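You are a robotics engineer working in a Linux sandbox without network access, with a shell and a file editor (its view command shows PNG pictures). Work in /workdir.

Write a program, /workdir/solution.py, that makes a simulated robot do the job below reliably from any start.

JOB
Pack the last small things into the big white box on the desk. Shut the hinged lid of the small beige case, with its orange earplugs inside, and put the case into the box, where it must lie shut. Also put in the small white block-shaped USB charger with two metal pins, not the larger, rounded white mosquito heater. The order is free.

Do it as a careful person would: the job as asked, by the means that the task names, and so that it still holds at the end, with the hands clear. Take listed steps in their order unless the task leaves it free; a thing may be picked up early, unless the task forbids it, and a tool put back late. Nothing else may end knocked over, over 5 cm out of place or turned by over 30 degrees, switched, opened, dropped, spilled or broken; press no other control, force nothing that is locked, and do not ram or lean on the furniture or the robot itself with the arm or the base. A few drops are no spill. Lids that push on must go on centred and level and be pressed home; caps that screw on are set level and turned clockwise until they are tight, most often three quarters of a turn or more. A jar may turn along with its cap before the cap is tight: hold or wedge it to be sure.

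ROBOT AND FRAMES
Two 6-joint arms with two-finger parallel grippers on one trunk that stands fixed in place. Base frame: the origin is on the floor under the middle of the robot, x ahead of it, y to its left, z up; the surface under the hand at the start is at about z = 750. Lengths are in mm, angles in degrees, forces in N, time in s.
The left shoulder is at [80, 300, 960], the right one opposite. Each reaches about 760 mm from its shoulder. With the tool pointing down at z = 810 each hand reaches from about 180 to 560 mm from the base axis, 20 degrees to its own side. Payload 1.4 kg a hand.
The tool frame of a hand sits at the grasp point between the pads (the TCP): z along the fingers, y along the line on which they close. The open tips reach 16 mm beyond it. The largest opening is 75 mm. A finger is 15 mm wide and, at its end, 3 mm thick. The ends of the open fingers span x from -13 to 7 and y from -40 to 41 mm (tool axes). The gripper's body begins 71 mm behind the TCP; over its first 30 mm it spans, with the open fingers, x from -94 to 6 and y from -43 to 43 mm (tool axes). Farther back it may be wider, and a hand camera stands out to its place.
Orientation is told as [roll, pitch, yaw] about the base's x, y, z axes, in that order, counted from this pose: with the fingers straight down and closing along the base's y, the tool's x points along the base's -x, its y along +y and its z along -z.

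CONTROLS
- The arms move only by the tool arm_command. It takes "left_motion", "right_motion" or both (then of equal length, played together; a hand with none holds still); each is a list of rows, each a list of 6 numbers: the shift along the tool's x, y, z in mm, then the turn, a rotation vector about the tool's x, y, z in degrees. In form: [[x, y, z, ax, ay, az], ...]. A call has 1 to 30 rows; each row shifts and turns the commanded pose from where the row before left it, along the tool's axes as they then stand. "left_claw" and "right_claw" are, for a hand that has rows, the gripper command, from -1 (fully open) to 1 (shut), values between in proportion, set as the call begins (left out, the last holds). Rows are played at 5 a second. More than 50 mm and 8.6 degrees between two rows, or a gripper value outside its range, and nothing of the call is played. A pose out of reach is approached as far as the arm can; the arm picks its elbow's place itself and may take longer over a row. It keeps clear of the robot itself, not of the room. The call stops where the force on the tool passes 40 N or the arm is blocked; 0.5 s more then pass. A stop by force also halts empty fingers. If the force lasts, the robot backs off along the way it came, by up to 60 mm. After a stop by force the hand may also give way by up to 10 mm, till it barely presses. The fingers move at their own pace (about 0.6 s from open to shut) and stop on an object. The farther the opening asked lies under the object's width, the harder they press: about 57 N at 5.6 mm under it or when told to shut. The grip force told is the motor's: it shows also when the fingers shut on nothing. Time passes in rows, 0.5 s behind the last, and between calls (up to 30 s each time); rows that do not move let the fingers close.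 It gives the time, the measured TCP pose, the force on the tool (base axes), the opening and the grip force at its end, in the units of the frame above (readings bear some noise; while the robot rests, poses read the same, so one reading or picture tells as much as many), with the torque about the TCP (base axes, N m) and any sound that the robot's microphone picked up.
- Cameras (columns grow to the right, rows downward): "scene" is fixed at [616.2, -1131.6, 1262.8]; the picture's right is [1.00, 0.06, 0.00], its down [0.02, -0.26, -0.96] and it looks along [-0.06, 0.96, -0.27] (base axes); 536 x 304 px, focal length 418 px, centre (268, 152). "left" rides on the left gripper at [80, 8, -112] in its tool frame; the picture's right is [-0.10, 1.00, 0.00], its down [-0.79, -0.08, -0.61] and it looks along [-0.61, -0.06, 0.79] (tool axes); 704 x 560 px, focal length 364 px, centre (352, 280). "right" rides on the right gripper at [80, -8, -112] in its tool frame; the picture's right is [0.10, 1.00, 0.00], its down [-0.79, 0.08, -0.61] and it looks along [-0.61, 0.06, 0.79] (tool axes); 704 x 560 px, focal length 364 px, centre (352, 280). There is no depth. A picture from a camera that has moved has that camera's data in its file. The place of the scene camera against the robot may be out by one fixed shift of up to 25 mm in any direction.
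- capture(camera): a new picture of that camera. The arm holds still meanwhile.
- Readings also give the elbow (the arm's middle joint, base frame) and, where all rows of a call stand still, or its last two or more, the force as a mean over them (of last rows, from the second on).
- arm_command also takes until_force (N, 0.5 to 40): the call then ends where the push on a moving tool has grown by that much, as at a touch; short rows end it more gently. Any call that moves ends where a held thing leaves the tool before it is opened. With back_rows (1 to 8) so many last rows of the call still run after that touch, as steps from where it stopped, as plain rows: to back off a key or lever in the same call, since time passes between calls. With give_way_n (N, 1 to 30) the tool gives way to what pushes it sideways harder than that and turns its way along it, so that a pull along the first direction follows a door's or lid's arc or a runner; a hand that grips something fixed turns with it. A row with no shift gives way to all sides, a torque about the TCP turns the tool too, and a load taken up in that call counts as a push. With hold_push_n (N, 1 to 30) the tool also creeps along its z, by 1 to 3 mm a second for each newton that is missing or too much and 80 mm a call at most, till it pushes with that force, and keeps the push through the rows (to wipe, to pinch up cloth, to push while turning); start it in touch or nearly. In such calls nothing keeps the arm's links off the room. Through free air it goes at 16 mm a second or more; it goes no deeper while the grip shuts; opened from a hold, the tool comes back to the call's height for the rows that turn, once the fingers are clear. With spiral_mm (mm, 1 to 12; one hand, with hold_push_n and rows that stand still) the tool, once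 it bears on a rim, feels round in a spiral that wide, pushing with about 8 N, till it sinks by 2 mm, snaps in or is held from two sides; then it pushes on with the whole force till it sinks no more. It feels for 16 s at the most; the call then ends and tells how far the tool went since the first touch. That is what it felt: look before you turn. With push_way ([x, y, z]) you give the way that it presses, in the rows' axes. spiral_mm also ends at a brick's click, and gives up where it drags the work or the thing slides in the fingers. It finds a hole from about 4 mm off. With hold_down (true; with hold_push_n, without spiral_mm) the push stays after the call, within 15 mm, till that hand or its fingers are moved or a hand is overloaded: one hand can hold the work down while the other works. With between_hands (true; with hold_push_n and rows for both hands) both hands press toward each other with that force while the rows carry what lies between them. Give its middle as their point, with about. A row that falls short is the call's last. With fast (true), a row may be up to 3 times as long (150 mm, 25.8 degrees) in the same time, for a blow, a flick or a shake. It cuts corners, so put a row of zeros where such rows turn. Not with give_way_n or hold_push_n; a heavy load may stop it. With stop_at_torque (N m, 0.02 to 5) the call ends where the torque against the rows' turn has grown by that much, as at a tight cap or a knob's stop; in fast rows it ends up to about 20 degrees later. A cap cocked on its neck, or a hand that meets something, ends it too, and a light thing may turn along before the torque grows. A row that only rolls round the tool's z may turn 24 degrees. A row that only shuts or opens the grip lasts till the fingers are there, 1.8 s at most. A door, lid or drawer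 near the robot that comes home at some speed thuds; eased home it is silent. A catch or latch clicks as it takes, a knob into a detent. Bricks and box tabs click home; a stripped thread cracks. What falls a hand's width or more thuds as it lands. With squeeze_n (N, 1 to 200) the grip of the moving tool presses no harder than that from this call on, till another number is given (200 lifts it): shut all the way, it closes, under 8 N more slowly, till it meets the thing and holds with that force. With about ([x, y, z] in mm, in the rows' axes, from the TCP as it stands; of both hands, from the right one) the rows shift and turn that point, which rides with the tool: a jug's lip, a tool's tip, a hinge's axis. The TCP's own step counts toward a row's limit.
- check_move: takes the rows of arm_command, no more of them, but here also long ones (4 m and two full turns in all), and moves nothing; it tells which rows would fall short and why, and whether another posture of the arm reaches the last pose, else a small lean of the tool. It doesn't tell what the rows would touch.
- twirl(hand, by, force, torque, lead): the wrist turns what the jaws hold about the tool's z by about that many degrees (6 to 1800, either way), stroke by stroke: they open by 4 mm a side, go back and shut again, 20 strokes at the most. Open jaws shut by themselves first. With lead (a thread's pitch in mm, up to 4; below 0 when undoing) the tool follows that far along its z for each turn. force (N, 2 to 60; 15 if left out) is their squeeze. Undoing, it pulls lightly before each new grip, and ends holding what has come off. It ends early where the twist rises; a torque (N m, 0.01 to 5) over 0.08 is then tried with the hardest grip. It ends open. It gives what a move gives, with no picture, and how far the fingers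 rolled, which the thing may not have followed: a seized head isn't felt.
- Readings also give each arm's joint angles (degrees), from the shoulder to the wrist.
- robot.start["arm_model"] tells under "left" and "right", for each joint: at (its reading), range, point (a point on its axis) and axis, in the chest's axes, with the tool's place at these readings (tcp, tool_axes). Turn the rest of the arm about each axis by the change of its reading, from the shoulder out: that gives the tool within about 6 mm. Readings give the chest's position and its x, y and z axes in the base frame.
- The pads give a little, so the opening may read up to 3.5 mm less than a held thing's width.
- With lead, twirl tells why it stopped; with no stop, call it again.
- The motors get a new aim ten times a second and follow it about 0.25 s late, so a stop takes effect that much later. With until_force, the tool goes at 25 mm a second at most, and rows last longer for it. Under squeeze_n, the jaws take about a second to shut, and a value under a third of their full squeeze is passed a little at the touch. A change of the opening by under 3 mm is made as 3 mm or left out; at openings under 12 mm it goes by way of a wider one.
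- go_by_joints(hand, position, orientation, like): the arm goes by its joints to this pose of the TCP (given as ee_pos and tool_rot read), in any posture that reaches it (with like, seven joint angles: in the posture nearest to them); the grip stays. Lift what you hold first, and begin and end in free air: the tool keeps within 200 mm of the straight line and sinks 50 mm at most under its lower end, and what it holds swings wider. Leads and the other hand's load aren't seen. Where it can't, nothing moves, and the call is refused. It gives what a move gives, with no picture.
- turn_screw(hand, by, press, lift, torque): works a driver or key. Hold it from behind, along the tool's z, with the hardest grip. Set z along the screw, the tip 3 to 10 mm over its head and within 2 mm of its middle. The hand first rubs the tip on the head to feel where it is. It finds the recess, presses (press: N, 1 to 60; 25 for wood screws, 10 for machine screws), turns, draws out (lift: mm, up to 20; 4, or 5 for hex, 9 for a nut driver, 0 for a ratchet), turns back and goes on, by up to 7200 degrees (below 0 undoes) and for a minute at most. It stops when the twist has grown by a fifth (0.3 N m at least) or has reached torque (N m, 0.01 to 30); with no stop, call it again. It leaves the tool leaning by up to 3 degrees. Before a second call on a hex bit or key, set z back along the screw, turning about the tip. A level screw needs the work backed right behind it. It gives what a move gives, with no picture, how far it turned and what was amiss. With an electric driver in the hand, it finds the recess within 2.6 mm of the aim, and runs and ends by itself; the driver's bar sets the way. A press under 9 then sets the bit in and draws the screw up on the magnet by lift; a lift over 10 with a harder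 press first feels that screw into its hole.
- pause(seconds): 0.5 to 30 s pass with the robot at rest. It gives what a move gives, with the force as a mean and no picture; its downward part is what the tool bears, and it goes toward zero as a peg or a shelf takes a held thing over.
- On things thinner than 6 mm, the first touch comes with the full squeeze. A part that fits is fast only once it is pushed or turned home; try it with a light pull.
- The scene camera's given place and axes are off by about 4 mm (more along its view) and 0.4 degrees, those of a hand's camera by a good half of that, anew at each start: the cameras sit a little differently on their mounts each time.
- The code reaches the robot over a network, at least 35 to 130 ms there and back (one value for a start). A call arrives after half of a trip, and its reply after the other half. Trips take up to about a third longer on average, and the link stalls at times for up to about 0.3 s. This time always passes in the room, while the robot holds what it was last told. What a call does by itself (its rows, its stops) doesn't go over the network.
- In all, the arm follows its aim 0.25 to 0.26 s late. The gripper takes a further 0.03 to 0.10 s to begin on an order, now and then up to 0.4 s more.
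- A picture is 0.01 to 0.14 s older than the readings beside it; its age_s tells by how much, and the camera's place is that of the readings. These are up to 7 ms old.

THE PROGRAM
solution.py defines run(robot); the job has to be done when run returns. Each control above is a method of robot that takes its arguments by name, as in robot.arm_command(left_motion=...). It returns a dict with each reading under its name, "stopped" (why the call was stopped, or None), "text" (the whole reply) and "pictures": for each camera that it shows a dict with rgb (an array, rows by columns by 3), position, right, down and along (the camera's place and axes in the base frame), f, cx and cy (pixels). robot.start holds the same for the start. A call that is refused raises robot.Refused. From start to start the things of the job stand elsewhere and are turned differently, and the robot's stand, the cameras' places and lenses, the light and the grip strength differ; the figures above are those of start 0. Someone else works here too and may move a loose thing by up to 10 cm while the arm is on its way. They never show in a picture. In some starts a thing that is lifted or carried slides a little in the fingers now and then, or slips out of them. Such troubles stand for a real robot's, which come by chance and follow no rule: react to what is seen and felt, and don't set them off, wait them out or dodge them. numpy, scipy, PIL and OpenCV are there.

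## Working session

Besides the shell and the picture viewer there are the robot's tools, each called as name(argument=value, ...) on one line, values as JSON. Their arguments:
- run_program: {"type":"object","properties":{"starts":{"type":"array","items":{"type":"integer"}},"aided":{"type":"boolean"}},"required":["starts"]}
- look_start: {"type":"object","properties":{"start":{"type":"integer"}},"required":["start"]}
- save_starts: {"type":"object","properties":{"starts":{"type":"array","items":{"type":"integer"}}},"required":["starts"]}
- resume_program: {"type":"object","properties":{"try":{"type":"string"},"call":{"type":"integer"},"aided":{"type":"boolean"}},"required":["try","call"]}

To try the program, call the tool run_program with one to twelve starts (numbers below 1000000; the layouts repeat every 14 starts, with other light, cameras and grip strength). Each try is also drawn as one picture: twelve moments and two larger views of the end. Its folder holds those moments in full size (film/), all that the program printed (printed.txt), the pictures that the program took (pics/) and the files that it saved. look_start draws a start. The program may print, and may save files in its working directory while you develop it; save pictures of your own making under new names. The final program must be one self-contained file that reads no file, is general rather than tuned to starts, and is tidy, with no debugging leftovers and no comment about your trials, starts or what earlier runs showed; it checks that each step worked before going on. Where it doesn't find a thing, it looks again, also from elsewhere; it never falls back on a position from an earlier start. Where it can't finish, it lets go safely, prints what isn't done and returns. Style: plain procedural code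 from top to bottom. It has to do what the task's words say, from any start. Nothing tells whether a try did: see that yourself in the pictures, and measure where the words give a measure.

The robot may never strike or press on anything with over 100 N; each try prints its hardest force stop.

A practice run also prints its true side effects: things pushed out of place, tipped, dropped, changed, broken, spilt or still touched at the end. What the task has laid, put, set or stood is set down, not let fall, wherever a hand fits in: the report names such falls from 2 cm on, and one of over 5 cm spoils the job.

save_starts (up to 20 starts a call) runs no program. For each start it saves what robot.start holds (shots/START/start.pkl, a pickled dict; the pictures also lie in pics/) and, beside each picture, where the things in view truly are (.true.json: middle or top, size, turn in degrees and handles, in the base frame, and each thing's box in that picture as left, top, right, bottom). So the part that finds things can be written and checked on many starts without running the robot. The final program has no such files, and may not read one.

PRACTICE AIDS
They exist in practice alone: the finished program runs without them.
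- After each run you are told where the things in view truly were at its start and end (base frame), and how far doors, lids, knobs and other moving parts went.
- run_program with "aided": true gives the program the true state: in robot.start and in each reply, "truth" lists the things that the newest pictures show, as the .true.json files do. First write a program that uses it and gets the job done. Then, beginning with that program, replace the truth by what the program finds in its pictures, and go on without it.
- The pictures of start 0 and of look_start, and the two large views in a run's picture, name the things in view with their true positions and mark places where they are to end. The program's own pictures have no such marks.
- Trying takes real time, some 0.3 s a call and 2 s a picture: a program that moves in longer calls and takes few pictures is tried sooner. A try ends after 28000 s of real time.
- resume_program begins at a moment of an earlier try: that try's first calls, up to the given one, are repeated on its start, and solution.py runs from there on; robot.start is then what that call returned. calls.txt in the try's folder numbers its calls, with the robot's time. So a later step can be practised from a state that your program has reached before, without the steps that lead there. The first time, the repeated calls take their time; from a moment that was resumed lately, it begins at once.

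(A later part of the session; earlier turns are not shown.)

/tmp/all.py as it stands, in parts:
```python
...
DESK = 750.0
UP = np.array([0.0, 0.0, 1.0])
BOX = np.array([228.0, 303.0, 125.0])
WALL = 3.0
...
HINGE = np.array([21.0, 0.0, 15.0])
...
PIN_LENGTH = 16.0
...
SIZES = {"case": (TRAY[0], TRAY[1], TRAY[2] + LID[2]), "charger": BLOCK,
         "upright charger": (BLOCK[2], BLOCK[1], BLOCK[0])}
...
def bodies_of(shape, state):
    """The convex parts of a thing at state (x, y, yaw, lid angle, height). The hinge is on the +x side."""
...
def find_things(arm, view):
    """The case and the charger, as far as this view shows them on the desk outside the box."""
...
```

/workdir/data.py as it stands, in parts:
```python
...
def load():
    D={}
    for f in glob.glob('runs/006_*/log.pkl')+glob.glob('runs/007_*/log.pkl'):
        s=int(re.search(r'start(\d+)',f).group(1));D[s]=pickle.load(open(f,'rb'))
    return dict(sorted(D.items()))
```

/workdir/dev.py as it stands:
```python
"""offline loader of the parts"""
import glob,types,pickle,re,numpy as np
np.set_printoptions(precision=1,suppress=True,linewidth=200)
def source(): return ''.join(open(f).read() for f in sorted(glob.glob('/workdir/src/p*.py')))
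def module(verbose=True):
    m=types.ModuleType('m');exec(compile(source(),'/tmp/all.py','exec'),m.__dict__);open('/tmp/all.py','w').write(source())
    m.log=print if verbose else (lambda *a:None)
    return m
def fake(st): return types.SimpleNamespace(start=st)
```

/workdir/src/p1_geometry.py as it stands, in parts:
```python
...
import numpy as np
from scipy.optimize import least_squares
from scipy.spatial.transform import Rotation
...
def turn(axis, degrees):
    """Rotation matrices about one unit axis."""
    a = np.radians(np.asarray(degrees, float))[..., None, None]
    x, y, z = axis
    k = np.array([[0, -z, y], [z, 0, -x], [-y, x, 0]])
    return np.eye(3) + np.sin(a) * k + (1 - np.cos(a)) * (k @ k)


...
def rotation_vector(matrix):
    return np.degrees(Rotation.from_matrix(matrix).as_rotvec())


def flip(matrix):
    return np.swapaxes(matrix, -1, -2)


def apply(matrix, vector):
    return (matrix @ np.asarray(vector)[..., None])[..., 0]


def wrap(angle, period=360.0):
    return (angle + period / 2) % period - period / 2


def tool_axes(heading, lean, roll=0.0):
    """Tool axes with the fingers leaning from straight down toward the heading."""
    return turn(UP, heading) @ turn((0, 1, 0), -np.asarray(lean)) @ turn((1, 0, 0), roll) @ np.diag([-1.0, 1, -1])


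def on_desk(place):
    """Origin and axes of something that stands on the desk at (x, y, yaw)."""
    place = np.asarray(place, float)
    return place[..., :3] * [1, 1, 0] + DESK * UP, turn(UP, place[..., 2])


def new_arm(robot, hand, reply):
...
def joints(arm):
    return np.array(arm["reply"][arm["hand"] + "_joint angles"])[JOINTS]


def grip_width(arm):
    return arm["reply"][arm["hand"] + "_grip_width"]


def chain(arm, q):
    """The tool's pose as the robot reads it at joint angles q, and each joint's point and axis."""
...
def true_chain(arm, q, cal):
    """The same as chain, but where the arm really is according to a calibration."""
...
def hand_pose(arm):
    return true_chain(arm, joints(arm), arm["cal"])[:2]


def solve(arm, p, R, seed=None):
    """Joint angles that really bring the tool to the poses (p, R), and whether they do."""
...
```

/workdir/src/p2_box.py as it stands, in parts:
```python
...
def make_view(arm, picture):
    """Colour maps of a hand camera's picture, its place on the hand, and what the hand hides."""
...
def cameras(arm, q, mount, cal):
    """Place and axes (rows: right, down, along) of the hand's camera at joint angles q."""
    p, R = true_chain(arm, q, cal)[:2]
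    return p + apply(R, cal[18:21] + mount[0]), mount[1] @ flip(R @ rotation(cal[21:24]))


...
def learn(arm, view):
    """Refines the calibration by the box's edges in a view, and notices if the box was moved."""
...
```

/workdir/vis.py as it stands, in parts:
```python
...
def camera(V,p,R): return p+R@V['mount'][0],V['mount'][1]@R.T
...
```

```bash
cd /workdir && cat > src/p4_motion.py <<'E'
# ---------------------------------------------------------------- moving

FRICTION = np.array([0.15, 0.65, 0.35, 0.28, 0.28, 0.25])  # how far each joint trails its aim
FINGERTIP = np.array([-2.0, 0.0, 11.0])
BODY_SPHERES = ([(-44, 0, z, 29) for z in range(-100, -200, -8)]
                + [(x, y, z, 4) for x in (2, -20, -44, -68, -90) for y in np.linspace(-39, 39, 7) for z in (-70, -84)])


def spheres_of(arm, width):
    """Spheres (x, y, z, radius) in the tool frame that cover the hand, its camera and its load."""
    spheres = list(BODY_SPHERES)
    for side in (-1, 1):
        for t in np.linspace(0, 1, 7):
            spheres += [(-2 - back * t, side * (width / 2 + 12 * t), 11 - 70 * t, 5 + 6 * t) for back in (2, 55)]
    spheres += [(x, arm["side"] * (x + 44) / 15.5, -118, 5) for x in range(-15, 80, 5)]
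    spheres.append((86, arm["side"] * 8, -120, 17))
    if arm["load"] is not None:
        spheres += [(*point, 4) for point in arm["load"]]
    return np.array(spheres, float)


def to_box(arm, points):
    origin, axes = on_desk(arm["boxes"][-1])
    return (points - origin) @ axes


def wall_distance(arm, points):
    local = to_box(arm, points)
    beyond = np.abs(local[..., :2]) - (BOX[:2] - WALL) / 2
    aside = np.linalg.norm(np.maximum(beyond, 0), axis=-1) + np.minimum(beyond.max(-1), 0)
    return np.hypot(np.maximum(np.abs(aside) - WALL / 2, 0), np.maximum(local[..., 2] - BOX[2], 0))


def clearance(arm, q, width, ignore=None):
    """How far the arm stays from the box's walls and the things; the desk counts as 12 mm lower."""
    p, R, points = true_chain(arm, q, arm["cal"])[:3]
    spheres = spheres_of(arm, width)
    forearm = [points[..., 2, :] * (1 - t) + points[..., 3, :] * t for t in (0.4, 0.6, 0.8, 1.0)]
    centres = np.concatenate([p[..., None, :] + spheres[:, :3] @ flip(R), np.stack(forearm, -2), points[..., 4:, :]], -2)
    distance = centres[..., 2] - DESK + 12
    if arm["boxes"]:
        distance = np.minimum(distance, wall_distance(arm, centres))
    for name, thing in arm["things"].items():
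        if name != ignore:
            body = bodies_of(thing["shape"], thing["state"]).reshape(-1, 3)
            aside = np.linalg.norm(centres[..., :2] - body[:, :2].mean(0), axis=-1) - 38
            distance = np.minimum(distance, np.hypot(np.maximum(aside, 0),
                                                     np.maximum(centres[..., 2] - body[:, 2].max(), 0)))
    return (distance - np.r_[spheres[:, 3], [38] * 6]).min(-1)


def command(arm, rows, width=None, **options):
    options[arm["hand"] + "_motion"] = rows
    if width is not None:
        options[arm["hand"] + "_claw"] = float(np.clip(1 - width / 37.5, -1, 1))
    arm["reply"] = arm["robot"].arm_command(**options)
    trace(arm)  #D
    return not arm["reply"]["stopped"]


def set_grip(arm, width, **options):
    return command(arm, [[0.0] * 6] * 4, width, **options)


def play(arm, path, width=None, step=30.0, rest=1, **options):
    """Moves through joint waypoints, each joint aimed ahead by its friction. False if it was stopped."""
    anchor, aims = joints(arm), [arm["aim"]]
    for q in path:
        moving = np.abs(q - anchor) > 0.1
        arm["slack"] = np.where(moving, np.sign(q - anchor), arm["slack"])
        anchor = np.where(moving, q, anchor)
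        aim = q + arm["offset"] + FRICTION * arm["slack"]
        p, R = chain(arm, np.array([aims[-1], aim]))[:2]
        count = max(np.linalg.norm(p[1] - p[0]) / step, np.linalg.norm(rotation_vector(R[0].T @ R[1])) / 7,
                    np.abs(aim - aims[-1]).max() / 7)
        aims += list(np.linspace(aims[-1], aim, int(count) + 2)[1:])
    p, R = chain(arm, np.array(aims))[:2]
    rows = np.c_[apply(flip(R[:-1]), np.diff(p, axis=0)), rotation_vector(flip(R[:-1]) @ R[1:])].tolist()
    rows += [[0.0] * 6] * rest
    arm["aim"] = aims[-1]
    for first in range(0, len(rows), 30):
        if not command(arm, rows[first:first + 30], width, **options):
            arm["aim"] = joints(arm)
            arm["slack"] = arm["offset"] = np.zeros(6)
            return False
    return True


def settle(arm, q, tolerance=2.0):
    """Corrects, in free air, what the soft joints fell short of q. Tells whether they got there."""
    for attempt in range(5):
        p, R = chain(arm, np.array([joints(arm), q]))[:2]
        miss = max(np.linalg.norm(p[1] - p[0]), 2 * np.linalg.norm(rotation_vector(R[0].T @ R[1])))
        log("  settle", np.round(p[0] - p[1], 1), np.round(joints(arm) - q, 2), arm["slack"], np.round(arm["offset"], 1))  #D
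        if miss < tolerance or attempt == 4:
            break
        arm["offset"] = np.clip(arm["aim"] - joints(arm) - FRICTION * arm["slack"], -3, 3)
        if not play(arm, [q]):
            return False
    return miss < tolerance + 3


def travel(arm, goal, width=None, ignore=None):
    """Goes to joint angles by way of a hop that is high enough to clear the box and the things."""
    start, best = joints(arm), (-np.inf, None)
    widest = max(grip_width(arm), width or 0)
    for hop in (0, 3, 6, 10, 15, 22):
        corners = np.array([start, start - [0, hop, 0, 0, 0, 0], goal - [0, hop, 0, 0, 0, 0], goal])
        path = np.concatenate([np.linspace(a, b, int(np.abs(b - a).max()) + 2) for a, b in zip(corners, corners[1:])])
        gaps = clearance(arm, path, widest, ignore)
        run = np.r_[0, np.cumsum(np.linalg.norm(np.diff(chain(arm, path)[0], axis=0), axis=1))]
        wanted = np.minimum(np.minimum(gaps[0] + 0.2 * run, gaps[-1] + 0.2 * (run[-1] - run)) - 3, 30)
        best = max(best, ((gaps - wanted).min(), corners, gaps.min()), key=lambda option: option[0])
        if best[0] >= 0:
            break
    log(" travel hop", hop, np.round(best[0]), np.round(best[2]), np.round(true_chain(arm, goal, arm["cal"])[0]))  #D
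    if best[0] < 0 and best[2] < 3:
        return False
    corners = best[1] if np.any(best[1][1] != start) else best[1][[0, 3]]
    easing = [goal + (corners[-2] - goal) * min(share, limit / (np.abs(corners[-2] - goal).max() + 1e-6))
              for share, limit in ((0.3, 3.0), (0.1, 1.0))]
    return play(arm, list(corners[1:-1]) + easing + [goal], width, step=40.0 if arm["load"] is None else 30.0, rest=2)


def lift_clear(arm, height=60.0):
    """Raises the hand straight up."""
    p, R = hand_pose(arm)
    path, reached = solve(arm, p + np.linspace(0, height, 5)[1:, None] * UP, R, joints(arm))
    return play(arm, path if reached.all() else [joints(arm) - [0, height / 9, 0, 0, 0, 0]], step=20.0)


# ---------------------------------------------------------------- looking

# Places of the right hand (x, y, z, heading, lean, roll) that show the desk from different sides.
SURVEY = [(450, -120, 1000, 0, 32, 0), (440, 10, 990, -5, 32, 0), (500, -60, 990, -50, 15, 25),
          (500, -90, 980, 0, 41, 0), (480, -200, 990, 85, 0, -25), (450, -300, 990, 35, 30, 0),
          (400, -220, 1000, 15, 20, 0)]
SEARCH = [(380, -100, 980, 15, 10, 0), (380, 80, 980, 20, 15, 0), (470, 40, 980, 60, 10, 0),
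          (380, -330, 980, -15, 10, 0), (300, -150, 960, 0, 0, 0)]


def look(arm):
    """Takes a picture, learns from the box in it, and notes the things that it shows."""
    view = make_view(arm, arm["robot"].capture(camera=arm["hand"])["pictures"][arm["hand"]])
    view["box seen"] = learn(arm, view)
    view["things"] = find_things(arm, view) if arm["boxes"] else {}
    arm["things"].update(view["things"])
    trace_view(arm, view)  #D
    return view


def look_from(arm, place):
    x, y, z, heading, lean, roll = np.multiply(place, [1, -arm["side"], 1, -arm["side"], 1, -arm["side"]])
    q, reached = solve(arm, np.array([x, y, z], float), tool_axes(heading, lean, roll))
    if reached and clearance(arm, q, 75) > 30 and travel(arm, q, 0 if arm["load"] is None else None):
        look(arm)


def survey(arm):
    """Looks at the desk from all sides, until enough views of the box agree."""
    arm["mount"] = make_view(arm, arm["robot"].start["pictures"][arm["hand"]])["mount"]
    for count, place in enumerate(SURVEY + SEARCH + SURVEY):
        if count >= len(SURVEY) and len(arm["views"]) >= 5:
            break
        look_from(arm, place)
    return len(arm["views"]) >= 5


def bearing(arm, point):
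    """The heading from the shoulder to a point."""
    return np.degrees(np.arctan2(*(point[:2] - arm["points"][0, :2])[::-1]))


def aim_camera(arm, target, distance, heading, lean=20):
    """Joint angles that show the target clear of the fingers and the walls, near the wished heading."""
    headings, leans, rolls, spans = np.array(np.meshgrid(np.arange(-135, 136, 15), [0, 10, 20, 30, 40],
                                                         [-35, -18, 0, 18, 35], [1, 1.3])).reshape(4, -1)
    R = tool_axes(headings, leans, rolls)
    ray = R @ (np.array([0, -0.41, 0.91]) @ arm["mount"][1])
    eyes = target - distance * spans[:, None] * ray
    q, reached = solve(arm, eyes - R @ arm["mount"][0], R)
    sight = wall_distance(arm, np.linspace(target, eyes, 25)).min(0)
    cost = (np.abs(wrap(headings - heading)) / 30 + np.abs(leans - lean) / 20 + np.abs(rolls) / 18 + 3 * spans
            + np.maximum(35 - sight, 0) / 4)
    cost[~reached | (sight < 10) | (clearance(arm, q, 40) < 20)] = np.inf
    return q[cost.argmin()] if np.isfinite(cost.min()) else None


def look_at(arm, target, distance, heading, lean=20):
    q = aim_camera(arm, target, distance, heading, lean)
    return look(arm) if q is not None and travel(arm, q, 0) else None


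def examine(arm, name, heading=None):
    """A fresh, close look at a thing; where it is gone, the desk is searched for it."""
    places = list(SEARCH + SURVEY)
    for attempt in range(8):
        while name not in arm["things"] and places:
            look_from(arm, places.pop(0))
        if name not in arm["things"]:
            return None
        known = arm["things"][name]
        target = np.r_[known["state"][:2], DESK + 15]
        wish = bearing(arm, target) if heading is None else heading
        for distance, aside in ((215, 0), (330, 0), (300, 60), (300, -60)):
            view = look_at(arm, target, distance, wish + aside + 20 * attempt * (-1) ** attempt, 15)
            if view and name in view["things"]:
                thing = view["things"][name]
                if np.linalg.norm(thing["state"][:2] - target[:2]) < 30:
                    return thing
                break
        else:
            del arm["things"][name]
    return None


E
cat > src/p5_task.py <<'E'
# ---------------------------------------------------------------- shutting the lid

def is_shut(case):
    return case["state"][3] < 7


def plan_lid(arm, case):
    """A path of the fingertips that comes down behind the lid and follows it round its hinge."""
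    origin, axes = on_desk(case["state"][:3])
    lid = case["state"][3]
    angles = np.radians(np.r_[lid, np.linspace(lid, 0, int(lid / 14) + 2), 0])
    above = np.r_[30, [11] * (len(angles) - 2), 3]
    arc = np.c_[-31 * np.cos(angles) + above * np.sin(angles), 0 * angles, 31 * np.sin(angles) + above * np.cos(angles)]
    tips = (HINGE + arc) @ axes.T + origin + case["state"][4] * UP
    tips = np.r_[[np.r_[tips[0, :2], DESK + 95]], tips]
    turns, leans = np.array(np.meshgrid([0, 180, 30, -30, 60, -60, 90, -90, 135, -135],
                                        [30, 38, 20, 45, 10, 0])).reshape(2, -1)
    R = tool_axes(case["state"][2] + turns, leans)[:, None]
    q, reached = solve(arm, tips - R @ FINGERTIP, R)
    cost = np.abs(wrap(turns, 180)) / 20 + np.abs(leans - 30) / 10
    cost[~reached.all(1) | (clearance(arm, q, 22, "case").min(1) < 8)] = np.inf
    best = cost.argmin()
    log(" lid plan", turns[best], leans[best], cost[best])  #D
    return (q[best], 22 if turns[best] % 180 == 0 else 0) if np.isfinite(cost[best]) else None


def shut_lid(arm, case):
    plan = plan_lid(arm, case)
    if plan is None:
        return False
    path, width = plan
    if not (travel(arm, path[0], width) and settle(arm, path[0], 3)):
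        return False
    if play(arm, path[1:2], step=15.0) and settle(arm, path[1], 3):
        play(arm, path[2:], step=8.0, rest=2)
    lift_clear(arm, 50)
    return True


# ---------------------------------------------------------------- picking up

PLACING_LEAN = 41


def plan_grip(arm, thing):
    """Joint angles from above a thing down to a grip across it, and the width of that grip.

    The hand leans as it will in the box, so that the thing arrives there level.
    """
    size, state = SIZES[thing["shape"]], thing["state"]
    sides = [0, 180] if thing["shape"] == "charger" else [0, 180, 90, -90]
    turns, leans = np.array(np.meshgrid(sides, [41, 35, 28, 20, 10, 0, -10, -20])).reshape(2, -1)
    widths = np.where(turns % 180 == 0, size[1], size[0])
    R = tool_axes(state[2] + turns, leans)[:, None]
    pad = np.r_[state[:2], DESK + np.clip(state[4], -4, 5) + size[2] - 5.5]
    q, reached = solve(arm, pad + np.array([50, 32, 16, 0])[:, None] * UP - R @ np.array([-2.0, 0, 7]), R)
    name = thing["shape"].split()[-1]
    gaps = np.array([clearance(arm, path, min(width + 26, 75), name).min() for path, width in zip(q, widths)])
    cost = (PLACING_LEAN - leans) / 10 + (turns % 180 != 0) * 1.5 + np.maximum(12 - gaps, 0) / 3
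    cost[~reached.all(1) | (gaps < 4)] = np.inf
    best = cost.argmin()
    log(" grip plan", turns[best], leans[best], np.round(cost[best], 1), np.round(gaps[best]))  #D
    return (q[best], widths[best]) if np.isfinite(cost[best]) else None


def holds(arm):
    return arm["load"] is not None and abs(grip_width(arm) - arm["held width"]) < 7


def pick_up(arm, name, thing):
    for _ in range(3):
        plan = plan_grip(arm, thing)
        if plan is None or not travel(arm, plan[0][0], min(plan[1] + 26, 75)):
            return False
        before, thing = thing, look(arm)["things"].get(name)
        if thing is None or (name == "case" and not is_shut(thing)):
            return False
        if (np.linalg.norm(thing["state"][:2] - before["state"][:2]) < 12
                and abs(wrap(thing["state"][2] - before["state"][2], 180)) < 12):
            break
    else:
        return False
    plan = plan_grip(arm, thing)
    if plan is None:
        return False
    path, width = plan
    if not (travel(arm, path[1], min(width + 26, 75), name) and settle(arm, path[1])
            and play(arm, path[2:], step=10.0) and settle(arm, path[-1])):
        lift_clear(arm)
        return False
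    set_grip(arm, 0, squeeze_n=35)
    set_grip(arm, 0)
    p, R = hand_pose(arm)
    origin, axes = on_desk(thing["state"][:3])
    size = np.add(SIZES[thing["shape"]], [2 * PIN_LENGTH * (thing["shape"] == "charger"), 0, 0])
    block = np.mgrid[-0.5:0.6:0.5, -0.5:0.6:0.5, 0:2].reshape(3, -1).T * size
    arm["load"] = (block @ axes.T + origin + thing["state"][4] * UP - p) @ R
    arm["held width"], arm["way back"] = width - 1.5, path
    if holds(arm):
        del arm["things"][name]
        if play(arm, path[-2::-1], step=15.0) and holds(arm):
            return True
        let_go(arm)
        return False
    arm["load"] = None
    set_grip(arm, min(grip_width(arm) + 25, 75))
    lift_clear(arm)
    return False


def let_go(arm):
    """Sets what the hand still holds back on the desk where it came from."""
    if arm["load"] is not None and grip_width(arm) > 10:
        path = arm["way back"]
        if travel(arm, path[0]) and settle(arm, path[0]):
            play(arm, path[1:], step=10.0)
        set_grip(arm, min(grip_width(arm) + 20, 75))
        arm["load"] = None
        lift_clear(arm)
    arm["load"] = None


# ---------------------------------------------------------------- setting down in the box

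def near_wall(arm):
    """The middle of the foot of the wall that faces the robot, its inward heading and its length."""
    box = arm["boxes"][-1]
    k = int(np.round(wrap(-box[2]) / 90)) % 4
    heading = wrap(box[2] + 90 * k)
    return on_desk(box)[0] - turn(UP, heading)[:, 0] * BOX[k % 2] / 2, heading, BOX[1 - k % 2]


def plan_spot(arm, width, taken):
    """The lowest pose inside the box, apart from earlier things, that keeps the hand off the walls.

    The hand dips in with the near wall between its body and its camera.
    A pose is (depth behind the wall, place along it, height, lean).
    """
    length = near_wall(arm)[2]
    for margin in (5.0, 3.5):
        for height in range(36, 72, 3):
            poses = np.array(np.meshgrid(np.arange(60, 82, 2.0), np.arange(50 - length / 2, length / 2 - 49, 8.0),
                                         height, np.arange(26, 52, 3.0))).reshape(4, -1).T
            for spot in taken:
                poses = poses[np.abs(poses[:, 1] - spot[1]) > 54]
            q, reached = wall_joints(arm, poses)
            gaps = np.where(reached, clearance(arm, q, width), -1)
            if len(gaps) and gaps.max() > margin:
                log(" spot", poses[gaps.argmax()], np.round(gaps.max(), 1), np.round(q[gaps.argmax()]))  #D
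                return poses[gaps.argmax()]
    return None


def wall_joints(arm, poses):
    foot, heading = near_wall(arm)[:2]
    return solve(arm, foot + poses[..., :3] @ turn(UP, heading).T, tool_axes(heading, poses[..., 3]))


def plan_entry(arm, spot, width):
    """Poses from over the rim down to the spot, each as far from the walls as it can be."""
    poses = [spot]
    for rise in (10, 10, 12, 16, 20, 20, 20, 20):
        changes = np.array(np.meshgrid([0, -2, 2, -5, -9], 0, rise, [0, -1, 1, 2.5])).reshape(4, -1).T
        q, reached = wall_joints(arm, poses[0] + changes)
        merit = np.minimum(clearance(arm, q, width), 12) - 0.1 * np.abs(changes[:, 0]) - 0.3 * np.abs(changes[:, 3])
        best = np.where(reached, merit, -99).argmax()
        if not reached[best] or merit[best] < 2:
            return None
        poses.insert(0, poses[0] + changes[best])
    return np.array(poses)


def put_in_box(arm, taken):
    """Carries the load into the box and sets it down. Gives the spot, or None if it didn't get there."""
    width = min(grip_width(arm) + 12, 75)
    for attempt in range(4):
        spot = plan_spot(arm, width, taken)
        poses = None if spot is None else plan_entry(arm, spot, width)
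        if poses is None:
            return None
        stand = len(arm["boxes"])
        # The rim is measured again from a little way before it, and from right above it.
        seen = False
        for stop in (poses[0] + [-110, 0, 45, 0], poses[0] + [-25, 0, 15, 2]):
            if not (travel(arm, wall_joints(arm, stop)[0]) and holds(arm)):
                return None
            seen = look(arm)["box seen"] or seen
            if len(arm["boxes"]) != stand:
                break
        if seen and len(arm["boxes"]) == stand:
            break
    else:
        return None
    spot = plan_spot(arm, width, taken)
    poses = None if spot is None else plan_entry(arm, spot, width)
    if poses is None:
        return None
    path = wall_joints(arm, poses)[0]
    log(" entry", poses.tolist(), np.round(clearance(arm, path, width), 1))  #D
    if not (travel(arm, path[0]) and settle(arm, path[0]) and holds(arm)):
        return None
    depth = 0
    for stage in (2, 4, 6, 7, 8):
        moved = play(arm, path[depth + 1:stage + 1], step=10.0)
        depth = stage
        if not moved or not holds(arm):
            break
        if stage < 7:
            settle(arm, path[stage])
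        elif hand_pose(arm)[0][2] > DESK + poses[stage, 2] + 5:
            break
    log(" down", depth, np.round(hand_pose(arm)[0], 1), poses[depth])  #D
    set_grip(arm, width)
    arm["load"] = None
    play(arm, path[depth - 1::-1], step=12.0)
    return spot


# ---------------------------------------------------------------- the job

def pack(arm, name, taken):
    """Gets one thing into the box, trying again after whatever goes wrong on the way."""
    heading = None
    for _ in range(9):
        thing = examine(arm, name, heading)
        if thing is None:
            return False
        if name == "case" and not is_shut(thing):
            shut_lid(arm, thing)
            arm["things"][name] = dict(thing, state=thing["state"] * [1, 1, 1, 0, 1])
            heading = bearing(arm, thing["state"])
            heading += wrap(thing["state"][2] + 90 - heading, 180)
        elif pick_up(arm, name, thing):
            spot = put_in_box(arm, taken)
            if spot is not None:
                taken.append(spot)
                look_at(arm, near_wall(arm)[0] + spot[:3] * [1, 1, 0] + 25 * UP, 260, 90, 0)  #D
                return True
            let_go(arm)
    return False


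def run(robot):
    todo, taken, reply = ["case", "charger"], [], robot.start
    for hand in ("right",):
        arm = new_arm(robot, hand, reply)
        if survey(arm):
            todo = [name for name in todo if not pack(arm, name, taken)]
        travel(arm, arm["home"], 75)
        reply = arm["reply"]
        if not todo:
            break
    print("Not done:", todo)
E
cat > src/debug.py <<'E'


import pickle, time
np.set_printoptions(precision=1, suppress=True, linewidth=200)
LOG = open("log.txt", "w")
DUMP = []
def log(*a):
    print(*a, file=LOG); LOG.flush()
def truth_of(r):
    o = ""
    for t in r.get("truth", []):
        n = t["name"]
        if "lid" in n and "case" in n: o += " lid %.0f" % t["now"]
        elif "beige" in n or "usb" in n or "big white" in n:
            o += " %s %s y%.0f t%.0f" % (n.split()[-1], "%.0f,%.0f,%.0f" % tuple(t["centre"]), t["yaw"], t["tilt"])
    return o
KNOWN = ("stopped", "text", "time_s", "truth", "pictures", "chest", "left", "right")
def trace(arm):
    r = arm["reply"]; h = arm["hand"]
    extra = {k: v for k, v in r.items() if not k.startswith(KNOWN)}
    DUMP.append(("move", h, arm["aim"], {k: v for k, v in r.items() if k not in ("text", "pictures")}))
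    log("   >%d t%.0f" % (len(DUMP), r["time_s"]), np.round(hand_pose(arm)[0], 1), "F", np.round(r[h + "_wrist_force"]), "w", r[h + "_grip_width"], r[h + "_grip_force"], truth_of(r), extra or "", r["stopped"] or "")
    if r["stopped"]: print("t%.0f" % r["time_s"], r["stopped"][:150])
def trace_view(arm, view):
    DUMP.append(("look", arm["hand"], arm["cal"], list(arm["boxes"]), view["things"], arm["load"]))
    log("   @%d LOOK" % len(DUMP), view["box seen"], {n: (t["shape"][:4], np.round(t["state"], 1), round(float(t["score"]), 2)) for n, t in view["things"].items()})
main = run
def run(robot):
    try:
        main(robot)
    finally:
        pickle.dump(({k: v for k, v in robot.start.items() if k != "pictures"}, DUMP), open("dump.pkl", "wb"))
E
cat > build.py <<'E'
import sys,re
from dev import source
s=source()
if len(sys.argv)>1 and sys.argv[1]=='final':
    s=''.join(l for l in s.splitlines(True) if not l.rstrip().endswith('#D'))
else:
    s+=open('/workdir/src/debug.py').read()
    for f in sys.argv[1:]: s+=open(f).read()
open('/workdir/solution.py','w').write(s)
compile(s,'solution.py','exec')
E
cat > t16.py <<'E'
from dev import *
import time
m=module(True);st=pickle.load(open('shots/1/start.pkl','rb'))
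arm=m.new_arm(fake(st),'right',st);arm['mount']=m.make_view(arm,st['pictures']['right'])['mount'];arm['boxes']=[np.array([736,-13,-1.])]
for p in m.SURVEY+m.SEARCH:
    q,ok=m.solve(arm,np.array(p[:3],float),m.tool_axes(*p[3:]));print(p,ok,q,'%.0f'%m.clearance(arm,q,75))
case=dict(shape='case',state=np.array([480,50,0,100,0.]));ch=dict(shape='charger',state=np.array([500,-138,91,0,0.]))
arm['things']=dict(case=case,charger=ch)
t=time.time();print(m.plan_lid(arm,case)[0][[0,1,-1]],time.time()-t)
for tg,d,h,l in(([480,50,765],215,40,15),([480,50,765],215,90,15),([500,-138,765],215,20,15),([690,-100,775],260,90,0)):
    t=time.time();q=m.aim_camera(arm,np.array(tg,float),d,h,l);p,R=m.chain(arm,q)[:2];print(q,p,m.Rotation.from_matrix(R@np.diag([-1,1,-1])).as_euler('xyz',True),time.time()-t)
case['state'][3]=0
for th in(case,ch):
    q,w=m.plan_grip(arm,th);print(q[-1],m.chain(arm,q[-1])[0])
taken=[]
for w in(64,40):
    t=time.time();sp=m.plan_spot(arm,w,taken);taken.append(sp);print(time.time()-t);P=m.plan_entry(arm,sp,w);q=m.wall_joints(arm,P)[0];print(np.c_[P,m.clearance(arm,q,w),q[:,2]])
    print(m.wall_joints(arm,P[0]+np.array([[-110,0,45,0],[-25,0,15,2]])))
E
python3 build.py && python3 t16.py
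```

```text
(450, -120, 1000, 0, 32, 0) True [ 27.9  16.8  83.1  51.1 104.4  24.2] 195
(440, 10, 990, -5, 32, 0) True [ 43.7  37.4  54.1  66.  113.5  44. ] 198
(500, -60, 990, -50, 15, 25) True [26.3 28.8 70.2 53.  97.4 71.1] 147
(500, -90, 980, 0, 41, 0) True [ 30.   23.1  82.7  37.2 109.1  23.5] 143
(480, -200, 990, 85, 0, -25) True [ 23.   18.5  85.5  53.6 101.4 -64.3] 157
(450, -300, 990, 35, 30, 0) True [ -4.2  11.3  91.4  53.2  71.6 -35.2] 232
(400, -220, 1000, 15, 20, 0) True [13.1  8.  91.2 60.7 89.4 -1.7] 247
(380, -100, 980, 15, 10, 0) True [31.4 24.1 74.3 72.  92.8 16.1] 227
(380, 80, 980, 20, 15, 0) False [49.9 61.4 24.  86.  97.4 29.1] 166
(470, 40, 980, 60, 10, 0) False [ 40.2  80.6  24.   86.   86.6 -19.5] 11
(380, -330, 980, -15, 10, 0) True [-5.8 11.1 91.4 67.6 91.6  9.1] 227
(300, -150, 960, 0, 0, 0) True [27.8 10.8 97.2 72.  90.  27.8] 206
 lid plan 0 38 0.8
[[ 41.2  57.6  52.2  39.7 113.9  34.6]
 [ 41.2  61.   58.4  30.1 113.9  34.6]
 [ 46.3  52.1  80.9  18.7 116.5  39.6]] 0.08976626396179199
[39.8 59.7 41.  59.3 88.2 -4.9] [474.3  47.4 865.3] [ -0. -20.  45.] 0.12442708015441895
[ 38.7  63.8  32.9  67.   78.3 -34.7] [476.3  44.9 865.3] [ -0. -20.  75.] 0.12155985832214355
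[20.2 52.8 53.4 63.9 90.9  5.1] [ 510.6 -132.9  864.8] [ -0. -10.  15.] 0.12206912040710449Traceback (most recent call last):
  File "/workdir/t16.py", line 11, in <module>
    t=time.time();q=m.aim_camera(arm,np.array(tg,float),d,h,l);p,R=m.chain(arm,q)[:2];print(q,p,m.Rotation.from_matrix(R@np.diag([-1,1,-1])).as_euler('xyz',True),time.time()-t)
                                                                   ~~~~~~~^^^^^^^
  File "/tmp/all.py", line 102, in chain
    R = np.broadcast_to(np.eye(3), q.shape[:-1] + (3, 3))
                                   ^^^^^^^
AttributeError: 'NoneType' object has no attribute 'shape'
```

```bash
cd /workdir && cat > t17.py <<'E'
from dev import *
import time
m=module(True);st=pickle.load(open('shots/1/start.pkl','rb'))
arm=m.new_arm(fake(st),'right',st);st['right_grip_width']=0;V=m.make_view(arm,st['pictures']['right']);arm['mount']=V['mount'];arm['boxes']=[np.array([736,-13,-1.])]
rng=np.random.default_rng(0)
for tg in([692,-98,780],[692,-42,780]):
    tg=np.array(tg,float)
    q=rng.uniform([-10,20,24,-40,20,-116],[50,80,80,86,160,116],(60000,6))
    eye,ax=m.cameras(arm,q,arm['mount'],arm['cal']);L=m.apply(ax,tg-eye);U=L[:,:2]/np.maximum(L[:,2:],1)*364+[352,280]
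    ok=(U[:,0]>90)&(U[:,0]<614)&(U[:,1]>70)&(U[:,1]<165)
    q,eye,U,L=q[ok],eye[ok],U[ok],L[ok];ok=m.clearance(arm,q,0)>20;q,eye,U,L=q[ok],eye[ok],U[ok],L[ok]
    s=m.wall_distance(arm,np.linspace(tg,eye,25)).min(0)
    for i in np.argsort(-s)[:6]:
        p,R=m.chain(arm,q[i])[:2];print(q[i],p,m.Rotation.from_matrix(R@np.diag([-1,1,-1])).as_euler('xyz',True),eye[i],U[i],'%.0f %.0f'%(s[i],np.linalg.norm(L[i])))
E
python3 t17.py; sed -i 's/,(\[690,-100,775\],260,90,0)//' t16.py; python3 t16.py | tail -n +19
```

```text
[  24.9   55.    35.9   52.7   81.2 -110.5] [646.9 -44.7 979.6] [-37.    5.4 136.5] [ 654.9 -137.4 1080.7] [553.9  76.5] 50 306
[ 26.2  55.   42.   37.6  93.  -94.6] [674.  -55.9 976.2] [-45.2   5.4 117.4] [ 640.2 -152.7 1067.6] [573.8 124.8] 44 297
[  2.9  58.8  59.1   9.8  69.1 111. ] [ 724.3 -168.9  916.5] [ 49.2  29.1 -84.2] [ 631.3 -142.4 1014.1] [103.1 158.6] 43 246
[  27.    46.1   73.7   16.8   89.8 -115. ] [640.7 -48.1 911.2] [-40.7  16.7 135.9] [ 629.  -131.2 1020. ] [519.4 122.7] 43 250
[ 27.1  55.3  26.9  53.6 102.3 -80. ] [ 651.6  -84.8 1034.3] [-45.5   1.7 101.3] [ 593.  -174.4 1120.5] [540.8 121. ] 40 363
[  35.8   40.4   50.8   43.2  102.1 -109.4] [ 599.3   -4.2 1066.6] [-42.4  22.  131.4] [ 573.   -80.9 1177.6] [581.2 115.7] 39 415
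[  22.3   54.9   50.    29.7   67.6 -100. ] [668.6 -24.5 940.6] [-49.1  -8.1 135.5] [ 675.9 -144.2 1007.9] [572.4  89.4] 62 250
[  27.1   61.5   36.6   48.4   79.8 -108.9] [644.2 -14.2 914.3] [-34.8   2.2 138.3] [ 661.6 -107.5 1013.8] [480.8  80.6] 55 245
[  20.    48.9   56.8   37.1   76.  -107.7] [652.6 -85.  937.3] [-39.4  -0.  132.4] [ 657.2 -187.5 1028.8] [424.7 150.9] 54 290
[ 16.9  40.   52.2  32.8  74.8 -92.2] [ 671.3 -113.2 1072.8] [-56.1  -6.8 120.7] [ 638.7 -232.9 1131.8] [589.8 160.3] 53 404
[ 24.7  58.1  45.   38.4  77.  -95.2] [655.3 -32.2 911.9] [-39.8  -6.8 127. ] [ 655.8 -143.3  992.9] [472.5  88.6] 52 238
[ 17.9  44.1  59.   32.   66.9 -94.3] [652.4 -82.7 981. ] [-47.9 -13.  127.6] [ 648.  -205.8 1042. ] [508.9  91. ] 50 312
[20.2 52.8 53.4 63.9 90.9  5.1] [ 510.6 -132.9  864.8] [ -0. -10.  15.] 0.12511396408081055
 grip plan 0 41 0.0 19.0
[ 46.   53.5  81.4  14.  118.2  38. ] [473.9  50.  769. ]
 grip plan 0 41 0.0 24.0
[ 10.3  49.7  84.7  37.7  49.6 -77.8] [ 500.1 -144.1  774.5]
 spot [ 76.  -77.5  51.   47. ] 6.2 [ 21.  80.  24.  30. 106.  16.]
1.899794340133667
[[ 76.  -77.5 179.   54.   57.7  27.1]
 [ 78.  -77.5 159.   53.   43.6  27.2]
 [ 80.  -77.5 139.   52.   34.4  26. ]
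 [ 80.  -77.5 119.   51.   26.9  27.1]
 [ 80.  -77.5  99.   50.   19.9  26.9]
 [ 80.  -77.5  83.   49.   12.9  24.3]
 [ 80.  -77.5  71.   49.    8.3  27.3]
 [ 78.  -77.5  61.   48.    7.2  26. ]
 [ 76.  -77.5  51.   47.    6.2  24.4]]
(array([[ 27.1,  32.5,  77.7,  19.3, 112.4,  17.4],
       [ 23.1,  52.7,  51.6,  22.2, 109.8,  14. ]]), array([ True,  True]))
4.863207578659058Traceback (most recent call last):
  File "/workdir/t16.py", line 17, in <module>
    t=time.time();sp=m.plan_spot(arm,w,taken);taken.append(sp);print(time.time()-t);P=m.plan_entry(arm,sp,w);q=m.wall_joints(arm,P)[0];print(np.c_[P,m.clearance(arm,q,w),q[:,2]])
                                                                                      ~~~~~~~~~~~~^^^^^^^^^^
  File "/tmp/all.py", line 930, in plan_entry
    q, reached = wall_joints(arm, poses[0] + changes)
                                  ~~~~~~~~~^~~~~~~~~
TypeError: unsupported operand type(s) for +: 'NoneType' and 'float'
```

```bash
cd /workdir && python3 - <<'E'
f='src/p4_motion.py';s=open(f).read()
s=s.replace('''def clearance(arm, q, width, ignore=None):
    """How far the arm stays from the box's walls and the things; the desk counts as 12 mm lower."""''','''def sphere_gaps(arm, q, width, ignore=None):
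    """How far each sphere of the arm stays from the box's walls and the things; the desk counts as 12 mm lower."""''')
s=s.replace('''    return (distance - np.r_[spheres[:, 3], [38] * 6]).min(-1)
''','''    return distance - np.r_[spheres[:, 3], [38] * 6]


def clearance(arm, q, width, ignore=None):
    return sphere_gaps(arm, q, width, ignore).min(-1)
''')
s=s.replace("/ 15.5, -118, 5) for x in range(-15, 80, 5)]","/ 15.5, -118, 4) for x in range(-15, 80, 3)]")
open(f,'w').write(s)
f='src/p1_geometry.py';s=open(f).read()
s=s.replace("import least_squares","import least_squares, minimize")
open(f,'w').write(s)
f='src/p5_task.py';s=open(f).read()
a=s.index('def plan_spot');b=s.index('def put_in_box')
s=s[:a]+'''def plan_spot(arm, width, taken):
    """Joint angles of the lowest pose inside the box that keeps off the walls and the spots taken.

    The hand dips in with the near wall between its body and its camera.
    """
    foot, heading, length = near_wall(arm)
    frame = turn(UP, heading)

    def limits(q):
        p, R = true_chain(arm, q, arm["cal"])[:2]
        depth, along, _ = (p - foot) @ frame
        apart = [np.linalg.norm(to_box(arm, p)[:2] - spot[:2]) - 52 for spot in taken]
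        return np.r_[sphere_gaps(arm, q, width) - 4, depth - 55, length / 2 - 45 - abs(along),
                     100 * (0.12 - R[2, 1]), 100 * (0.12 + R[2, 1]), apart]

    options = []
    for along in np.linspace(-1, 1, 5) * (length / 2 - 62):
        seed = solve(arm, foot + frame @ [80, along, 70], tool_axes(heading, 50))[0]
        fit = minimize(lambda q: true_chain(arm, q, arm["cal"])[0][2] / 10, seed, method="SLSQP", bounds=arm["range"],
                       constraints={"type": "ineq", "fun": limits}, options={"maxiter": 60, "ftol": 1e-3})
        if limits(fit.x).min() > -0.5 and 10 * fit.fun < DESK + 85:
            options.append(fit)
    return min(options, key=lambda fit: fit.fun).x if options else None


def shifted(arm, q, changes):
    """Joint angles for the pose at q moved by (inward, up, more lean), and whether they reach it."""
    changes = np.asarray(changes, float)
    p, R = true_chain(arm, q, arm["cal"])[:2]
    frame = turn(UP, near_wall(arm)[1])
    return solve(arm, p + changes[..., :2] @ frame.T[[0, 2]], turn(frame[:, 1], -changes[..., 2]) @ R, q)


def plan_entry(arm, width, taken):
    """Joint angles from over the rim down to the spot, each as far from the walls as it can be."""
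    path = [plan_spot(arm, width, taken)]
    if path[0] is None:
        return None
    for rise in (10, 10, 12, 16, 20, 20, 20, 16):
        changes = np.array(np.meshgrid([0, -1.5, 1.5, 3, -4, -8], rise, [0, -1, 1, 2.5])).reshape(3, -1).T
        q, reached = shifted(arm, path[0], changes)
        merit = np.minimum(clearance(arm, q, width), 12) - 0.1 * np.abs(changes[:, 0]) - 0.3 * np.abs(changes[:, 2])
        best = np.where(reached, merit, -99).argmax()
        if not reached[best] or merit[best] < 2:
            return None
        path.insert(0, q[best])
    return np.array(path)


'''+s[b:]
open(f,'w').write(s)
E
cat > t18.py <<'E'
from dev import *
import time
m=module(True);st=pickle.load(open('shots/1/start.pkl','rb'))
arm=m.new_arm(fake(st),'right',st)
def show(q):
    p,R=m.chain(arm,q)[:2];return '%s %s %s'%(p,m.Rotation.from_matrix(R@np.diag([-1,1,-1])).as_euler('xyz',True),q)
for box in([736,-13,-1.],[748,-10,-1.],[720,-13,-1],[736,-63,-1]):
  arm['boxes']=[np.array(box,float)];print(box)
  for ws in((64,40),(40,64)):
    taken=[]
    for w in ws:
        t=time.time();P=m.plan_entry(arm,w,taken)
        if P is None: print('none');continue
        taken.append(m.to_box(arm,m.chain(arm,P[-1])[0]));print('  ',w,show(P[-1]),m.clearance(arm,P,w),'%.1fs'%(time.time()-t))
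E
python3 t18.py; wc -l src/*.py
```

```text
[736, -13, -1.0]
   64 [689.5 -92.2 789.9] [  9.3 -41.8  -7.2] [19.1 80.9 24.  33.2 98.5 19.5] [42.7 34.4 25.  15.8  8.3  8.3  6.3  4.   4. ] 0.4s
none
   40 [ 688.2 -107.   788.7] [  6.  -41.1  -4.9] [18.3 80.7 24.  34.8 99.3 17.5] [40.7 32.1 23.6 15.5  7.6  6.   5.7  4.6  4. ] 0.4s
   64 [697.8 -55.8 797.2] [ 10.3 -47.7  -5.6] [ 22.3  81.7  24.   26.7 100.6  18.7] [62.9 55.2 45.6 33.1 18.3 11.5  6.5  4.5  4. ] 0.6s
[748, -10, -1.0]
   64 [707.6 -89.2 796.4] [ 10.1 -47.   -7. ] [19.1 81.6 24.  27.3 99.1 17.7] [47.9 38.1 27.7 17.5  8.3  7.6  6.5  4.5  4. ] 0.6s
   40 [773.1 -61.8 822. ] [-10.1 -74.6  37.8] [16.5 88.6 24.  -7.2 79.7 -5.6] [8.4 4.  4.  4.  4.  4.  4.  4.  4. ] 0.8s
   40 [ 705.  -101.1  794.2] [  9.8 -45.2  -7.6] [18.1 81.3 24.  29.3 98.6 18. ] [46.9 37.4 27.5 18.   9.   6.6  6.1  4.4  4. ] 0.8s
   64 [709.9 -49.4 829.8] [ 11.2 -51.9   1.4] [21.4 79.4 24.  24.1 94.7 12.3] [82.1 72.3 61.6 53.7 37.7 25.3 17.4 11.3  4. ] 0.9s
[720, -13, -1]
   64 [666.9 -92.5 785.2] [  8.2 -35.9  -5.8] [19.3 80.1 24.  39.7 96.8 20.2] [39.3 31.8 23.  14.4  7.6  7.6  5.2  4.   4. ] 0.5s
   40 [677.4 -41.6 792.6] [  9.6 -44.   -6.5] [ 24.3  81.1  24.   31.3 102.   22.1] [64.6 57.8 43.6 29.9 16.  10.   6.3  4.4  4. ] 0.7s
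   40 [ 665.5 -105.6  784.1] [  6.  -35.1  -4.5] [18.4 79.9 24.  41.2 97.2 18.7] [38.4 31.1 23.1 15.3  7.9  6.5  6.1  5.   4. ] 0.7s
   64 [674.1 -54.3 789.8] [  9.3 -41.7  -7.2] [ 23.1  80.8  24.   33.8 101.1  22.6] [65.  52.9 38.9 27.2 14.4  8.5  6.1  5.7  4. ] 0.6s
[736, -63, -1]
   64 [ 683.8 -146.1  785.3] [  5. -37.  -4.] [14.5 80.1 24.  39.1 96.2 14.7] [36.8 29.4 21.5 13.9  6.4  6.2  6.1  4.   4. ] 0.5s
   40 [690.3 -94.5 789.9] [  9.3 -41.8  -7.2] [18.9 80.9 24.  33.2 98.3 19.3] [66.2 55.  40.1 27.7 14.3  8.4  6.1  5.7  4. ] 0.4s
   40 [ 682.5 -158.6  784.4] [  3.9 -36.1  -3.3] [13.4 80.  24.  40.2 96.  13.5] [36.  28.6 21.3 14.1  6.9  5.7  5.3  4.6  4. ] 0.4s
   64 [ 688.2 -106.9  788.6] [  9.  -40.1  -6.8] [17.6 80.6 24.  34.9 96.9 18.6] [64.2 53.4 38.8 27.  14.8  8.5  6.1  5.8  4. ] 0.7s
   32 src/debug.py
  144 src/p1_geometry.py
  240 src/p2_box.py
  166 src/p3_things.py
  220 src/p4_motion.py
  262 src/p5_task.py
 1064 total
```

```bash
cd /workdir && python3 - <<'E'
f='src/p4_motion.py';s=open(f).read()
a=s.index('    headings, leans, rolls, spans');b=s.index('def look_at')
s=s[:a]+'''    headings, leans, rolls, spans, asides = np.array(np.meshgrid(
        np.arange(-135, 136, 15), [0, 10, 20, 30, 40], [-42, -20, 0, 20, 42], [1, 1.3], [-0.4, 0, 0.4])).reshape(5, -1)
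    R = tool_axes(headings, leans, rolls)
    rays = np.c_[asides, np.full(len(R), -0.45), np.ones(len(R))] @ arm["mount"][1]
    eyes = target - distance * spans[:, None] * apply(R, rays / np.linalg.norm(rays, axis=1)[:, None])
    sight = wall_distance(arm, np.linspace(target, eyes, 25)).min(0)
    cost = (np.abs(wrap(headings - heading)) / 30 + np.abs(leans - lean) / 20 + np.abs(rolls) / 18 + 3 * spans
            + 3 * np.abs(asides) + np.maximum(40 - sight, 0) / 4)
    order = [k for k in cost.argsort() if sight[k] > 10]
    for first in range(0, len(order), 200):
        batch = order[first:first + 200]
        q, reached = solve(arm, eyes[batch] - R[batch] @ arm["mount"][0], R[batch])
        usable = reached & (clearance(arm, q, 40) > 20)
        if usable.any():
            return q[usable.argmax()]
    return None


'''+s[b:]
open(f,'w').write(s)
f='src/p5_task.py';s=open(f).read()
a=s.index('    options = []\n    for along');b=s.index('        fit = minimize')
s=s[:a]+'''    seeds = []
    for along in sorted(np.arange(62 - length / 2, length / 2 - 60, 15), key=lambda y: -arm["side"] * y):
        leans = np.arange(40, 66, 3)
        q, reached = solve(arm, foot + np.c_[32 + leans, along + 0 * leans, 25 + leans] @ frame.T,
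                           tool_axes(heading, leans))
        seeds += [seed for seed in q[reached] if limits(seed).min() > 0][:1]
    options = []
    for seed in seeds[:3]:
'''+s[b:]
a=s.index('def put_in_box');b=s.index('# ---------------------------------------------------------------- the job')
s=s[:a]+'''def put_in_box(arm, taken):
    """Carries the load into the box and sets it down. Gives the spot, or None if it didn't get there."""
    width = min(grip_width(arm) + 10, 75)
    for attempt in range(4):
        path, stand, seen = plan_entry(arm, width, taken), len(arm["boxes"]), False
        if path is None:
            return None
        # The rim is measured afresh from a little way before it and from right above it.
        for change in ((-120 - 15 * attempt, 50, -6), (-30, 20, 0)):
            if not (travel(arm, shifted(arm, path[0], change)[0]) and holds(arm)):
                return None
            seen = look(arm)["box seen"] or seen
            if len(arm["boxes"]) != stand:
                break
        if seen and len(arm["boxes"]) == stand:
            break
    else:
        return None
    path = plan_entry(arm, width, taken)
    if path is None or not (travel(arm, path[0]) and settle(arm, path[0]) and holds(arm)):
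        return None
    log(" entry", np.round(true_chain(arm, path, arm["cal"])[0], 1).tolist(), np.round(clearance(arm, path, width), 1))  #D
    depth = 0
    for stage in (2, 4, 6, 7, 8):
        moved = play(arm, path[depth + 1:stage + 1], step=10.0)
        depth = stage
        if not moved or not holds(arm):
            break
        if stage < 7:
            settle(arm, path[stage])
        elif hand_pose(arm)[0][2] > true_chain(arm, path[stage], arm["cal"])[0][2] + 5:
            break
    spot = to_box(arm, hand_pose(arm)[0])
    log(" down", depth, np.round(hand_pose(arm)[0], 1), np.round(clearance(arm, joints(arm), width), 1))  #D
    set_grip(arm, width)
    arm["load"] = None
    play(arm, path[depth - 1::-1], step=12.0)
    return spot


'''+s[b:]
s=s.replace('''look_at(arm, near_wall(arm)[0] + spot[:3] * [1, 1, 0] + 25 * UP, 260, 90, 0)''','''look_at(arm, on_desk(arm["boxes"][-1])[0] + on_desk(arm["boxes"][-1])[1] @ (spot * [1, 1, 0] + 25 * UP), 260, 120, 0)''')
open(f,'w').write(s)
E
python3 t18.py; cat > t19.py <<'E'
from dev import *
m=module(True);st=pickle.load(open('shots/1/start.pkl','rb'))
arm=m.new_arm(fake(st),'right',st);arm['mount']=m.make_view(arm,st['pictures']['right'])['mount'];arm['boxes']=[np.array([736,-13,-1.])]
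for tg,d,h,l in(([480,50,765],215,40,15),([480,50,765],215,90,15),([500,-138,765],215,20,15),([695,-92,775],260,120,0),([700,-45,775],260,120,0)):
    q=m.aim_camera(arm,np.array(tg,float),d,h,l);p,R=m.chain(arm,q)[:2];e=m.cameras(arm,q,arm['mount'],arm['cal'])[0];print(q,p,m.Rotation.from_matrix(R@np.diag([-1,1,-1])).as_euler('xyz',True),e,m.wall_distance(arm,np.linspace(tg,e,25)).min())
for x in range(280,620,40):
    print(x,[int(m.solve(arm,np.array([x,y,950.]),m.tool_axes(np.degrees(np.arctan2(y+300,x-60)),20))[1]) for y in range(-400,300,50)])
E
python3 t19.py
```

```text
[736, -13, -1.0]
   64 [689.5 -92.2 789.9] [  9.3 -41.8  -7.2] [19.1 80.9 24.  33.2 98.5 19.5] [42.7 34.4 25.  15.8  8.3  8.3  6.3  4.   4. ] 0.4s
   40 [701.1 -41.5 800.7] [ 10.8 -50.3  -5.1] [ 23.6  82.   24.   23.8 101.4  18.2] [63.  55.4 48.1 35.4 20.  12.1  6.6  4.5  4. ] 0.3s
   40 [ 688.2 -107.   788.7] [  6.  -41.1  -4.9] [18.3 80.7 24.  34.8 99.3 17.5] [40.7 32.1 23.6 15.5  7.5  6.   5.6  4.6  4. ] 0.4s
   64 [697.8 -55.9 797.2] [ 10.3 -47.7  -5.6] [ 22.3  81.7  24.   26.7 100.6  18.7] [62.9 55.2 45.6 33.1 18.3 11.5  6.5  4.5  4. ] 0.4s
[748, -10, -1.0]
   64 [708.4 -89.1 796.4] [ 10.1 -47.1  -5.8] [18.9 81.6 24.  27.  98.1 16.7] [48.  38.3 27.7 17.4  7.7  7.   6.5  4.5  4. ] 0.4s
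none
   40 [ 705.  -101.1  794.2] [  9.8 -45.2  -7.6] [18.1 81.3 24.  29.3 98.6 18. ] [46.9 37.4 27.5 18.   9.   6.6  6.1  4.4  4. ] 0.4s
   64 [716.5 -50.4 805.2] [ 11.6 -53.5  -4.5] [ 22.2  82.6  24.   19.7 100.   15.8] [55.7 49.8 44.  35.5 22.1 12.5  6.7  4.6  4. ] 0.3s
[720, -13, -1]
   64 [666.9 -92.5 785.2] [  8.2 -35.9  -5.8] [19.3 80.1 24.  39.7 96.8 20.2] [39.3 31.8 23.  14.4  7.6  7.6  5.2  4.   4. ] 0.4s
   40 [677.4 -41.6 792.6] [  9.6 -44.   -6.5] [ 24.3  81.1  24.   31.3 102.   22.1] [64.6 57.9 43.6 29.9 16.  10.   6.3  4.4  4. ] 0.4s
   40 [ 665.2 -103.7  784.1] [  7.4 -34.8  -5.2] [18.3 79.9 24.  41.1 96.2 19.2] [40.  32.7 24.2 15.9  8.8  7.1  6.   5.4  4. ] 0.4s
   64 [674.5 -52.5 790.2] [  9.3 -42.   -7.1] [ 23.3  80.9  24.   33.5 101.3  22.5] [65.5 53.4 39.3 27.6 14.4  8.6  6.1  5.7  4. ] 0.4s
[736, -63, -1]
   64 [ 683.8 -146.1  785.3] [  5. -37.  -4.] [14.5 80.1 24.  39.1 96.2 14.7] [36.8 29.4 21.5 13.9  6.4  6.2  6.1  4.   4. ] 0.4s
   40 [690.3 -94.5 789.9] [  9.3 -41.8  -7.2] [18.9 80.9 24.  33.2 98.3 19.3] [66.2 55.  40.1 27.7 14.3  8.4  6.1  5.7  4. ] 0.4s
   40 [ 682.5 -158.6  784.4] [  3.9 -36.1  -3.3] [13.4 80.  24.  40.2 96.  13.5] [36.  28.6 21.3 14.1  6.9  5.7  5.3  4.6  4. ] 0.4s
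   64 [ 688.2 -106.9  788.6] [  9.  -40.1  -6.8] [17.6 80.6 24.  34.9 96.9 18.6] [64.2 53.4 38.8 27.  14.8  8.5  6.1  5.8  4. ] 0.4s
[39.8 59.6 41.2 59.3 88.2 -4.9] [474.1  47.2 865.5] [  0. -20.  45.] [399.7 -37.5 944.2] 143.06051156558505
[ 34.   52.5  56.   53.6  65.5 -52.1] [477.8  26.4 862.9] [  0. -30.  90.] [485.1 -98.  920.9] 137.4726236934163
[20.7 36.9 81.7 41.5 92.   5.4] [ 493.5 -137.5  865.5] [  0. -20.  15.] [ 386.7 -173.6  944.2] 119.78250525224789
[ 26.6  59.5  41.7  37.4  97.8 -81.3] [669.1 -67.7 926.2] [-42.  -0. 105.] [ 622.  -161.9 1014.6] 37.50498836449666
[ 27.4  61.1  38.8  38.2  88.3 -91.9] [668.7 -28.3 926.2] [-42.   0. 120.] [ 647.6 -131.4 1014.6] 53.154120426343276
280 [1, 1, 1, 1, 1, 1, 1, 1, 1, 1, 1, 1, 0, 0]
320 [1, 1, 1, 1, 1, 1, 1, 1, 1, 1, 1, 1, 0, 0]
360 [1, 1, 1, 1, 1, 1, 1, 1, 1, 1, 1, 0, 0, 0]
400 [1, 1, 1, 1, 1, 1, 1, 1, 1, 1, 0, 0, 0, 0]
440 [1, 1, 1, 1, 1, 1, 1, 1, 1, 1, 0, 0, 0, 0]
480 [1, 1, 1, 1, 1, 1, 1, 1, 1, 0, 0, 0, 0, 0]
520 [1, 1, 1, 1, 1, 1, 1, 0, 0, 0, 0, 0, 0, 0]
560 [1, 1, 1, 1, 1, 0, 0, 0, 0, 0, 0, 0, 0, 0]
600 [0, 0, 0, 0, 0, 0, 0, 0, 0, 0, 0, 0, 0, 0]
```

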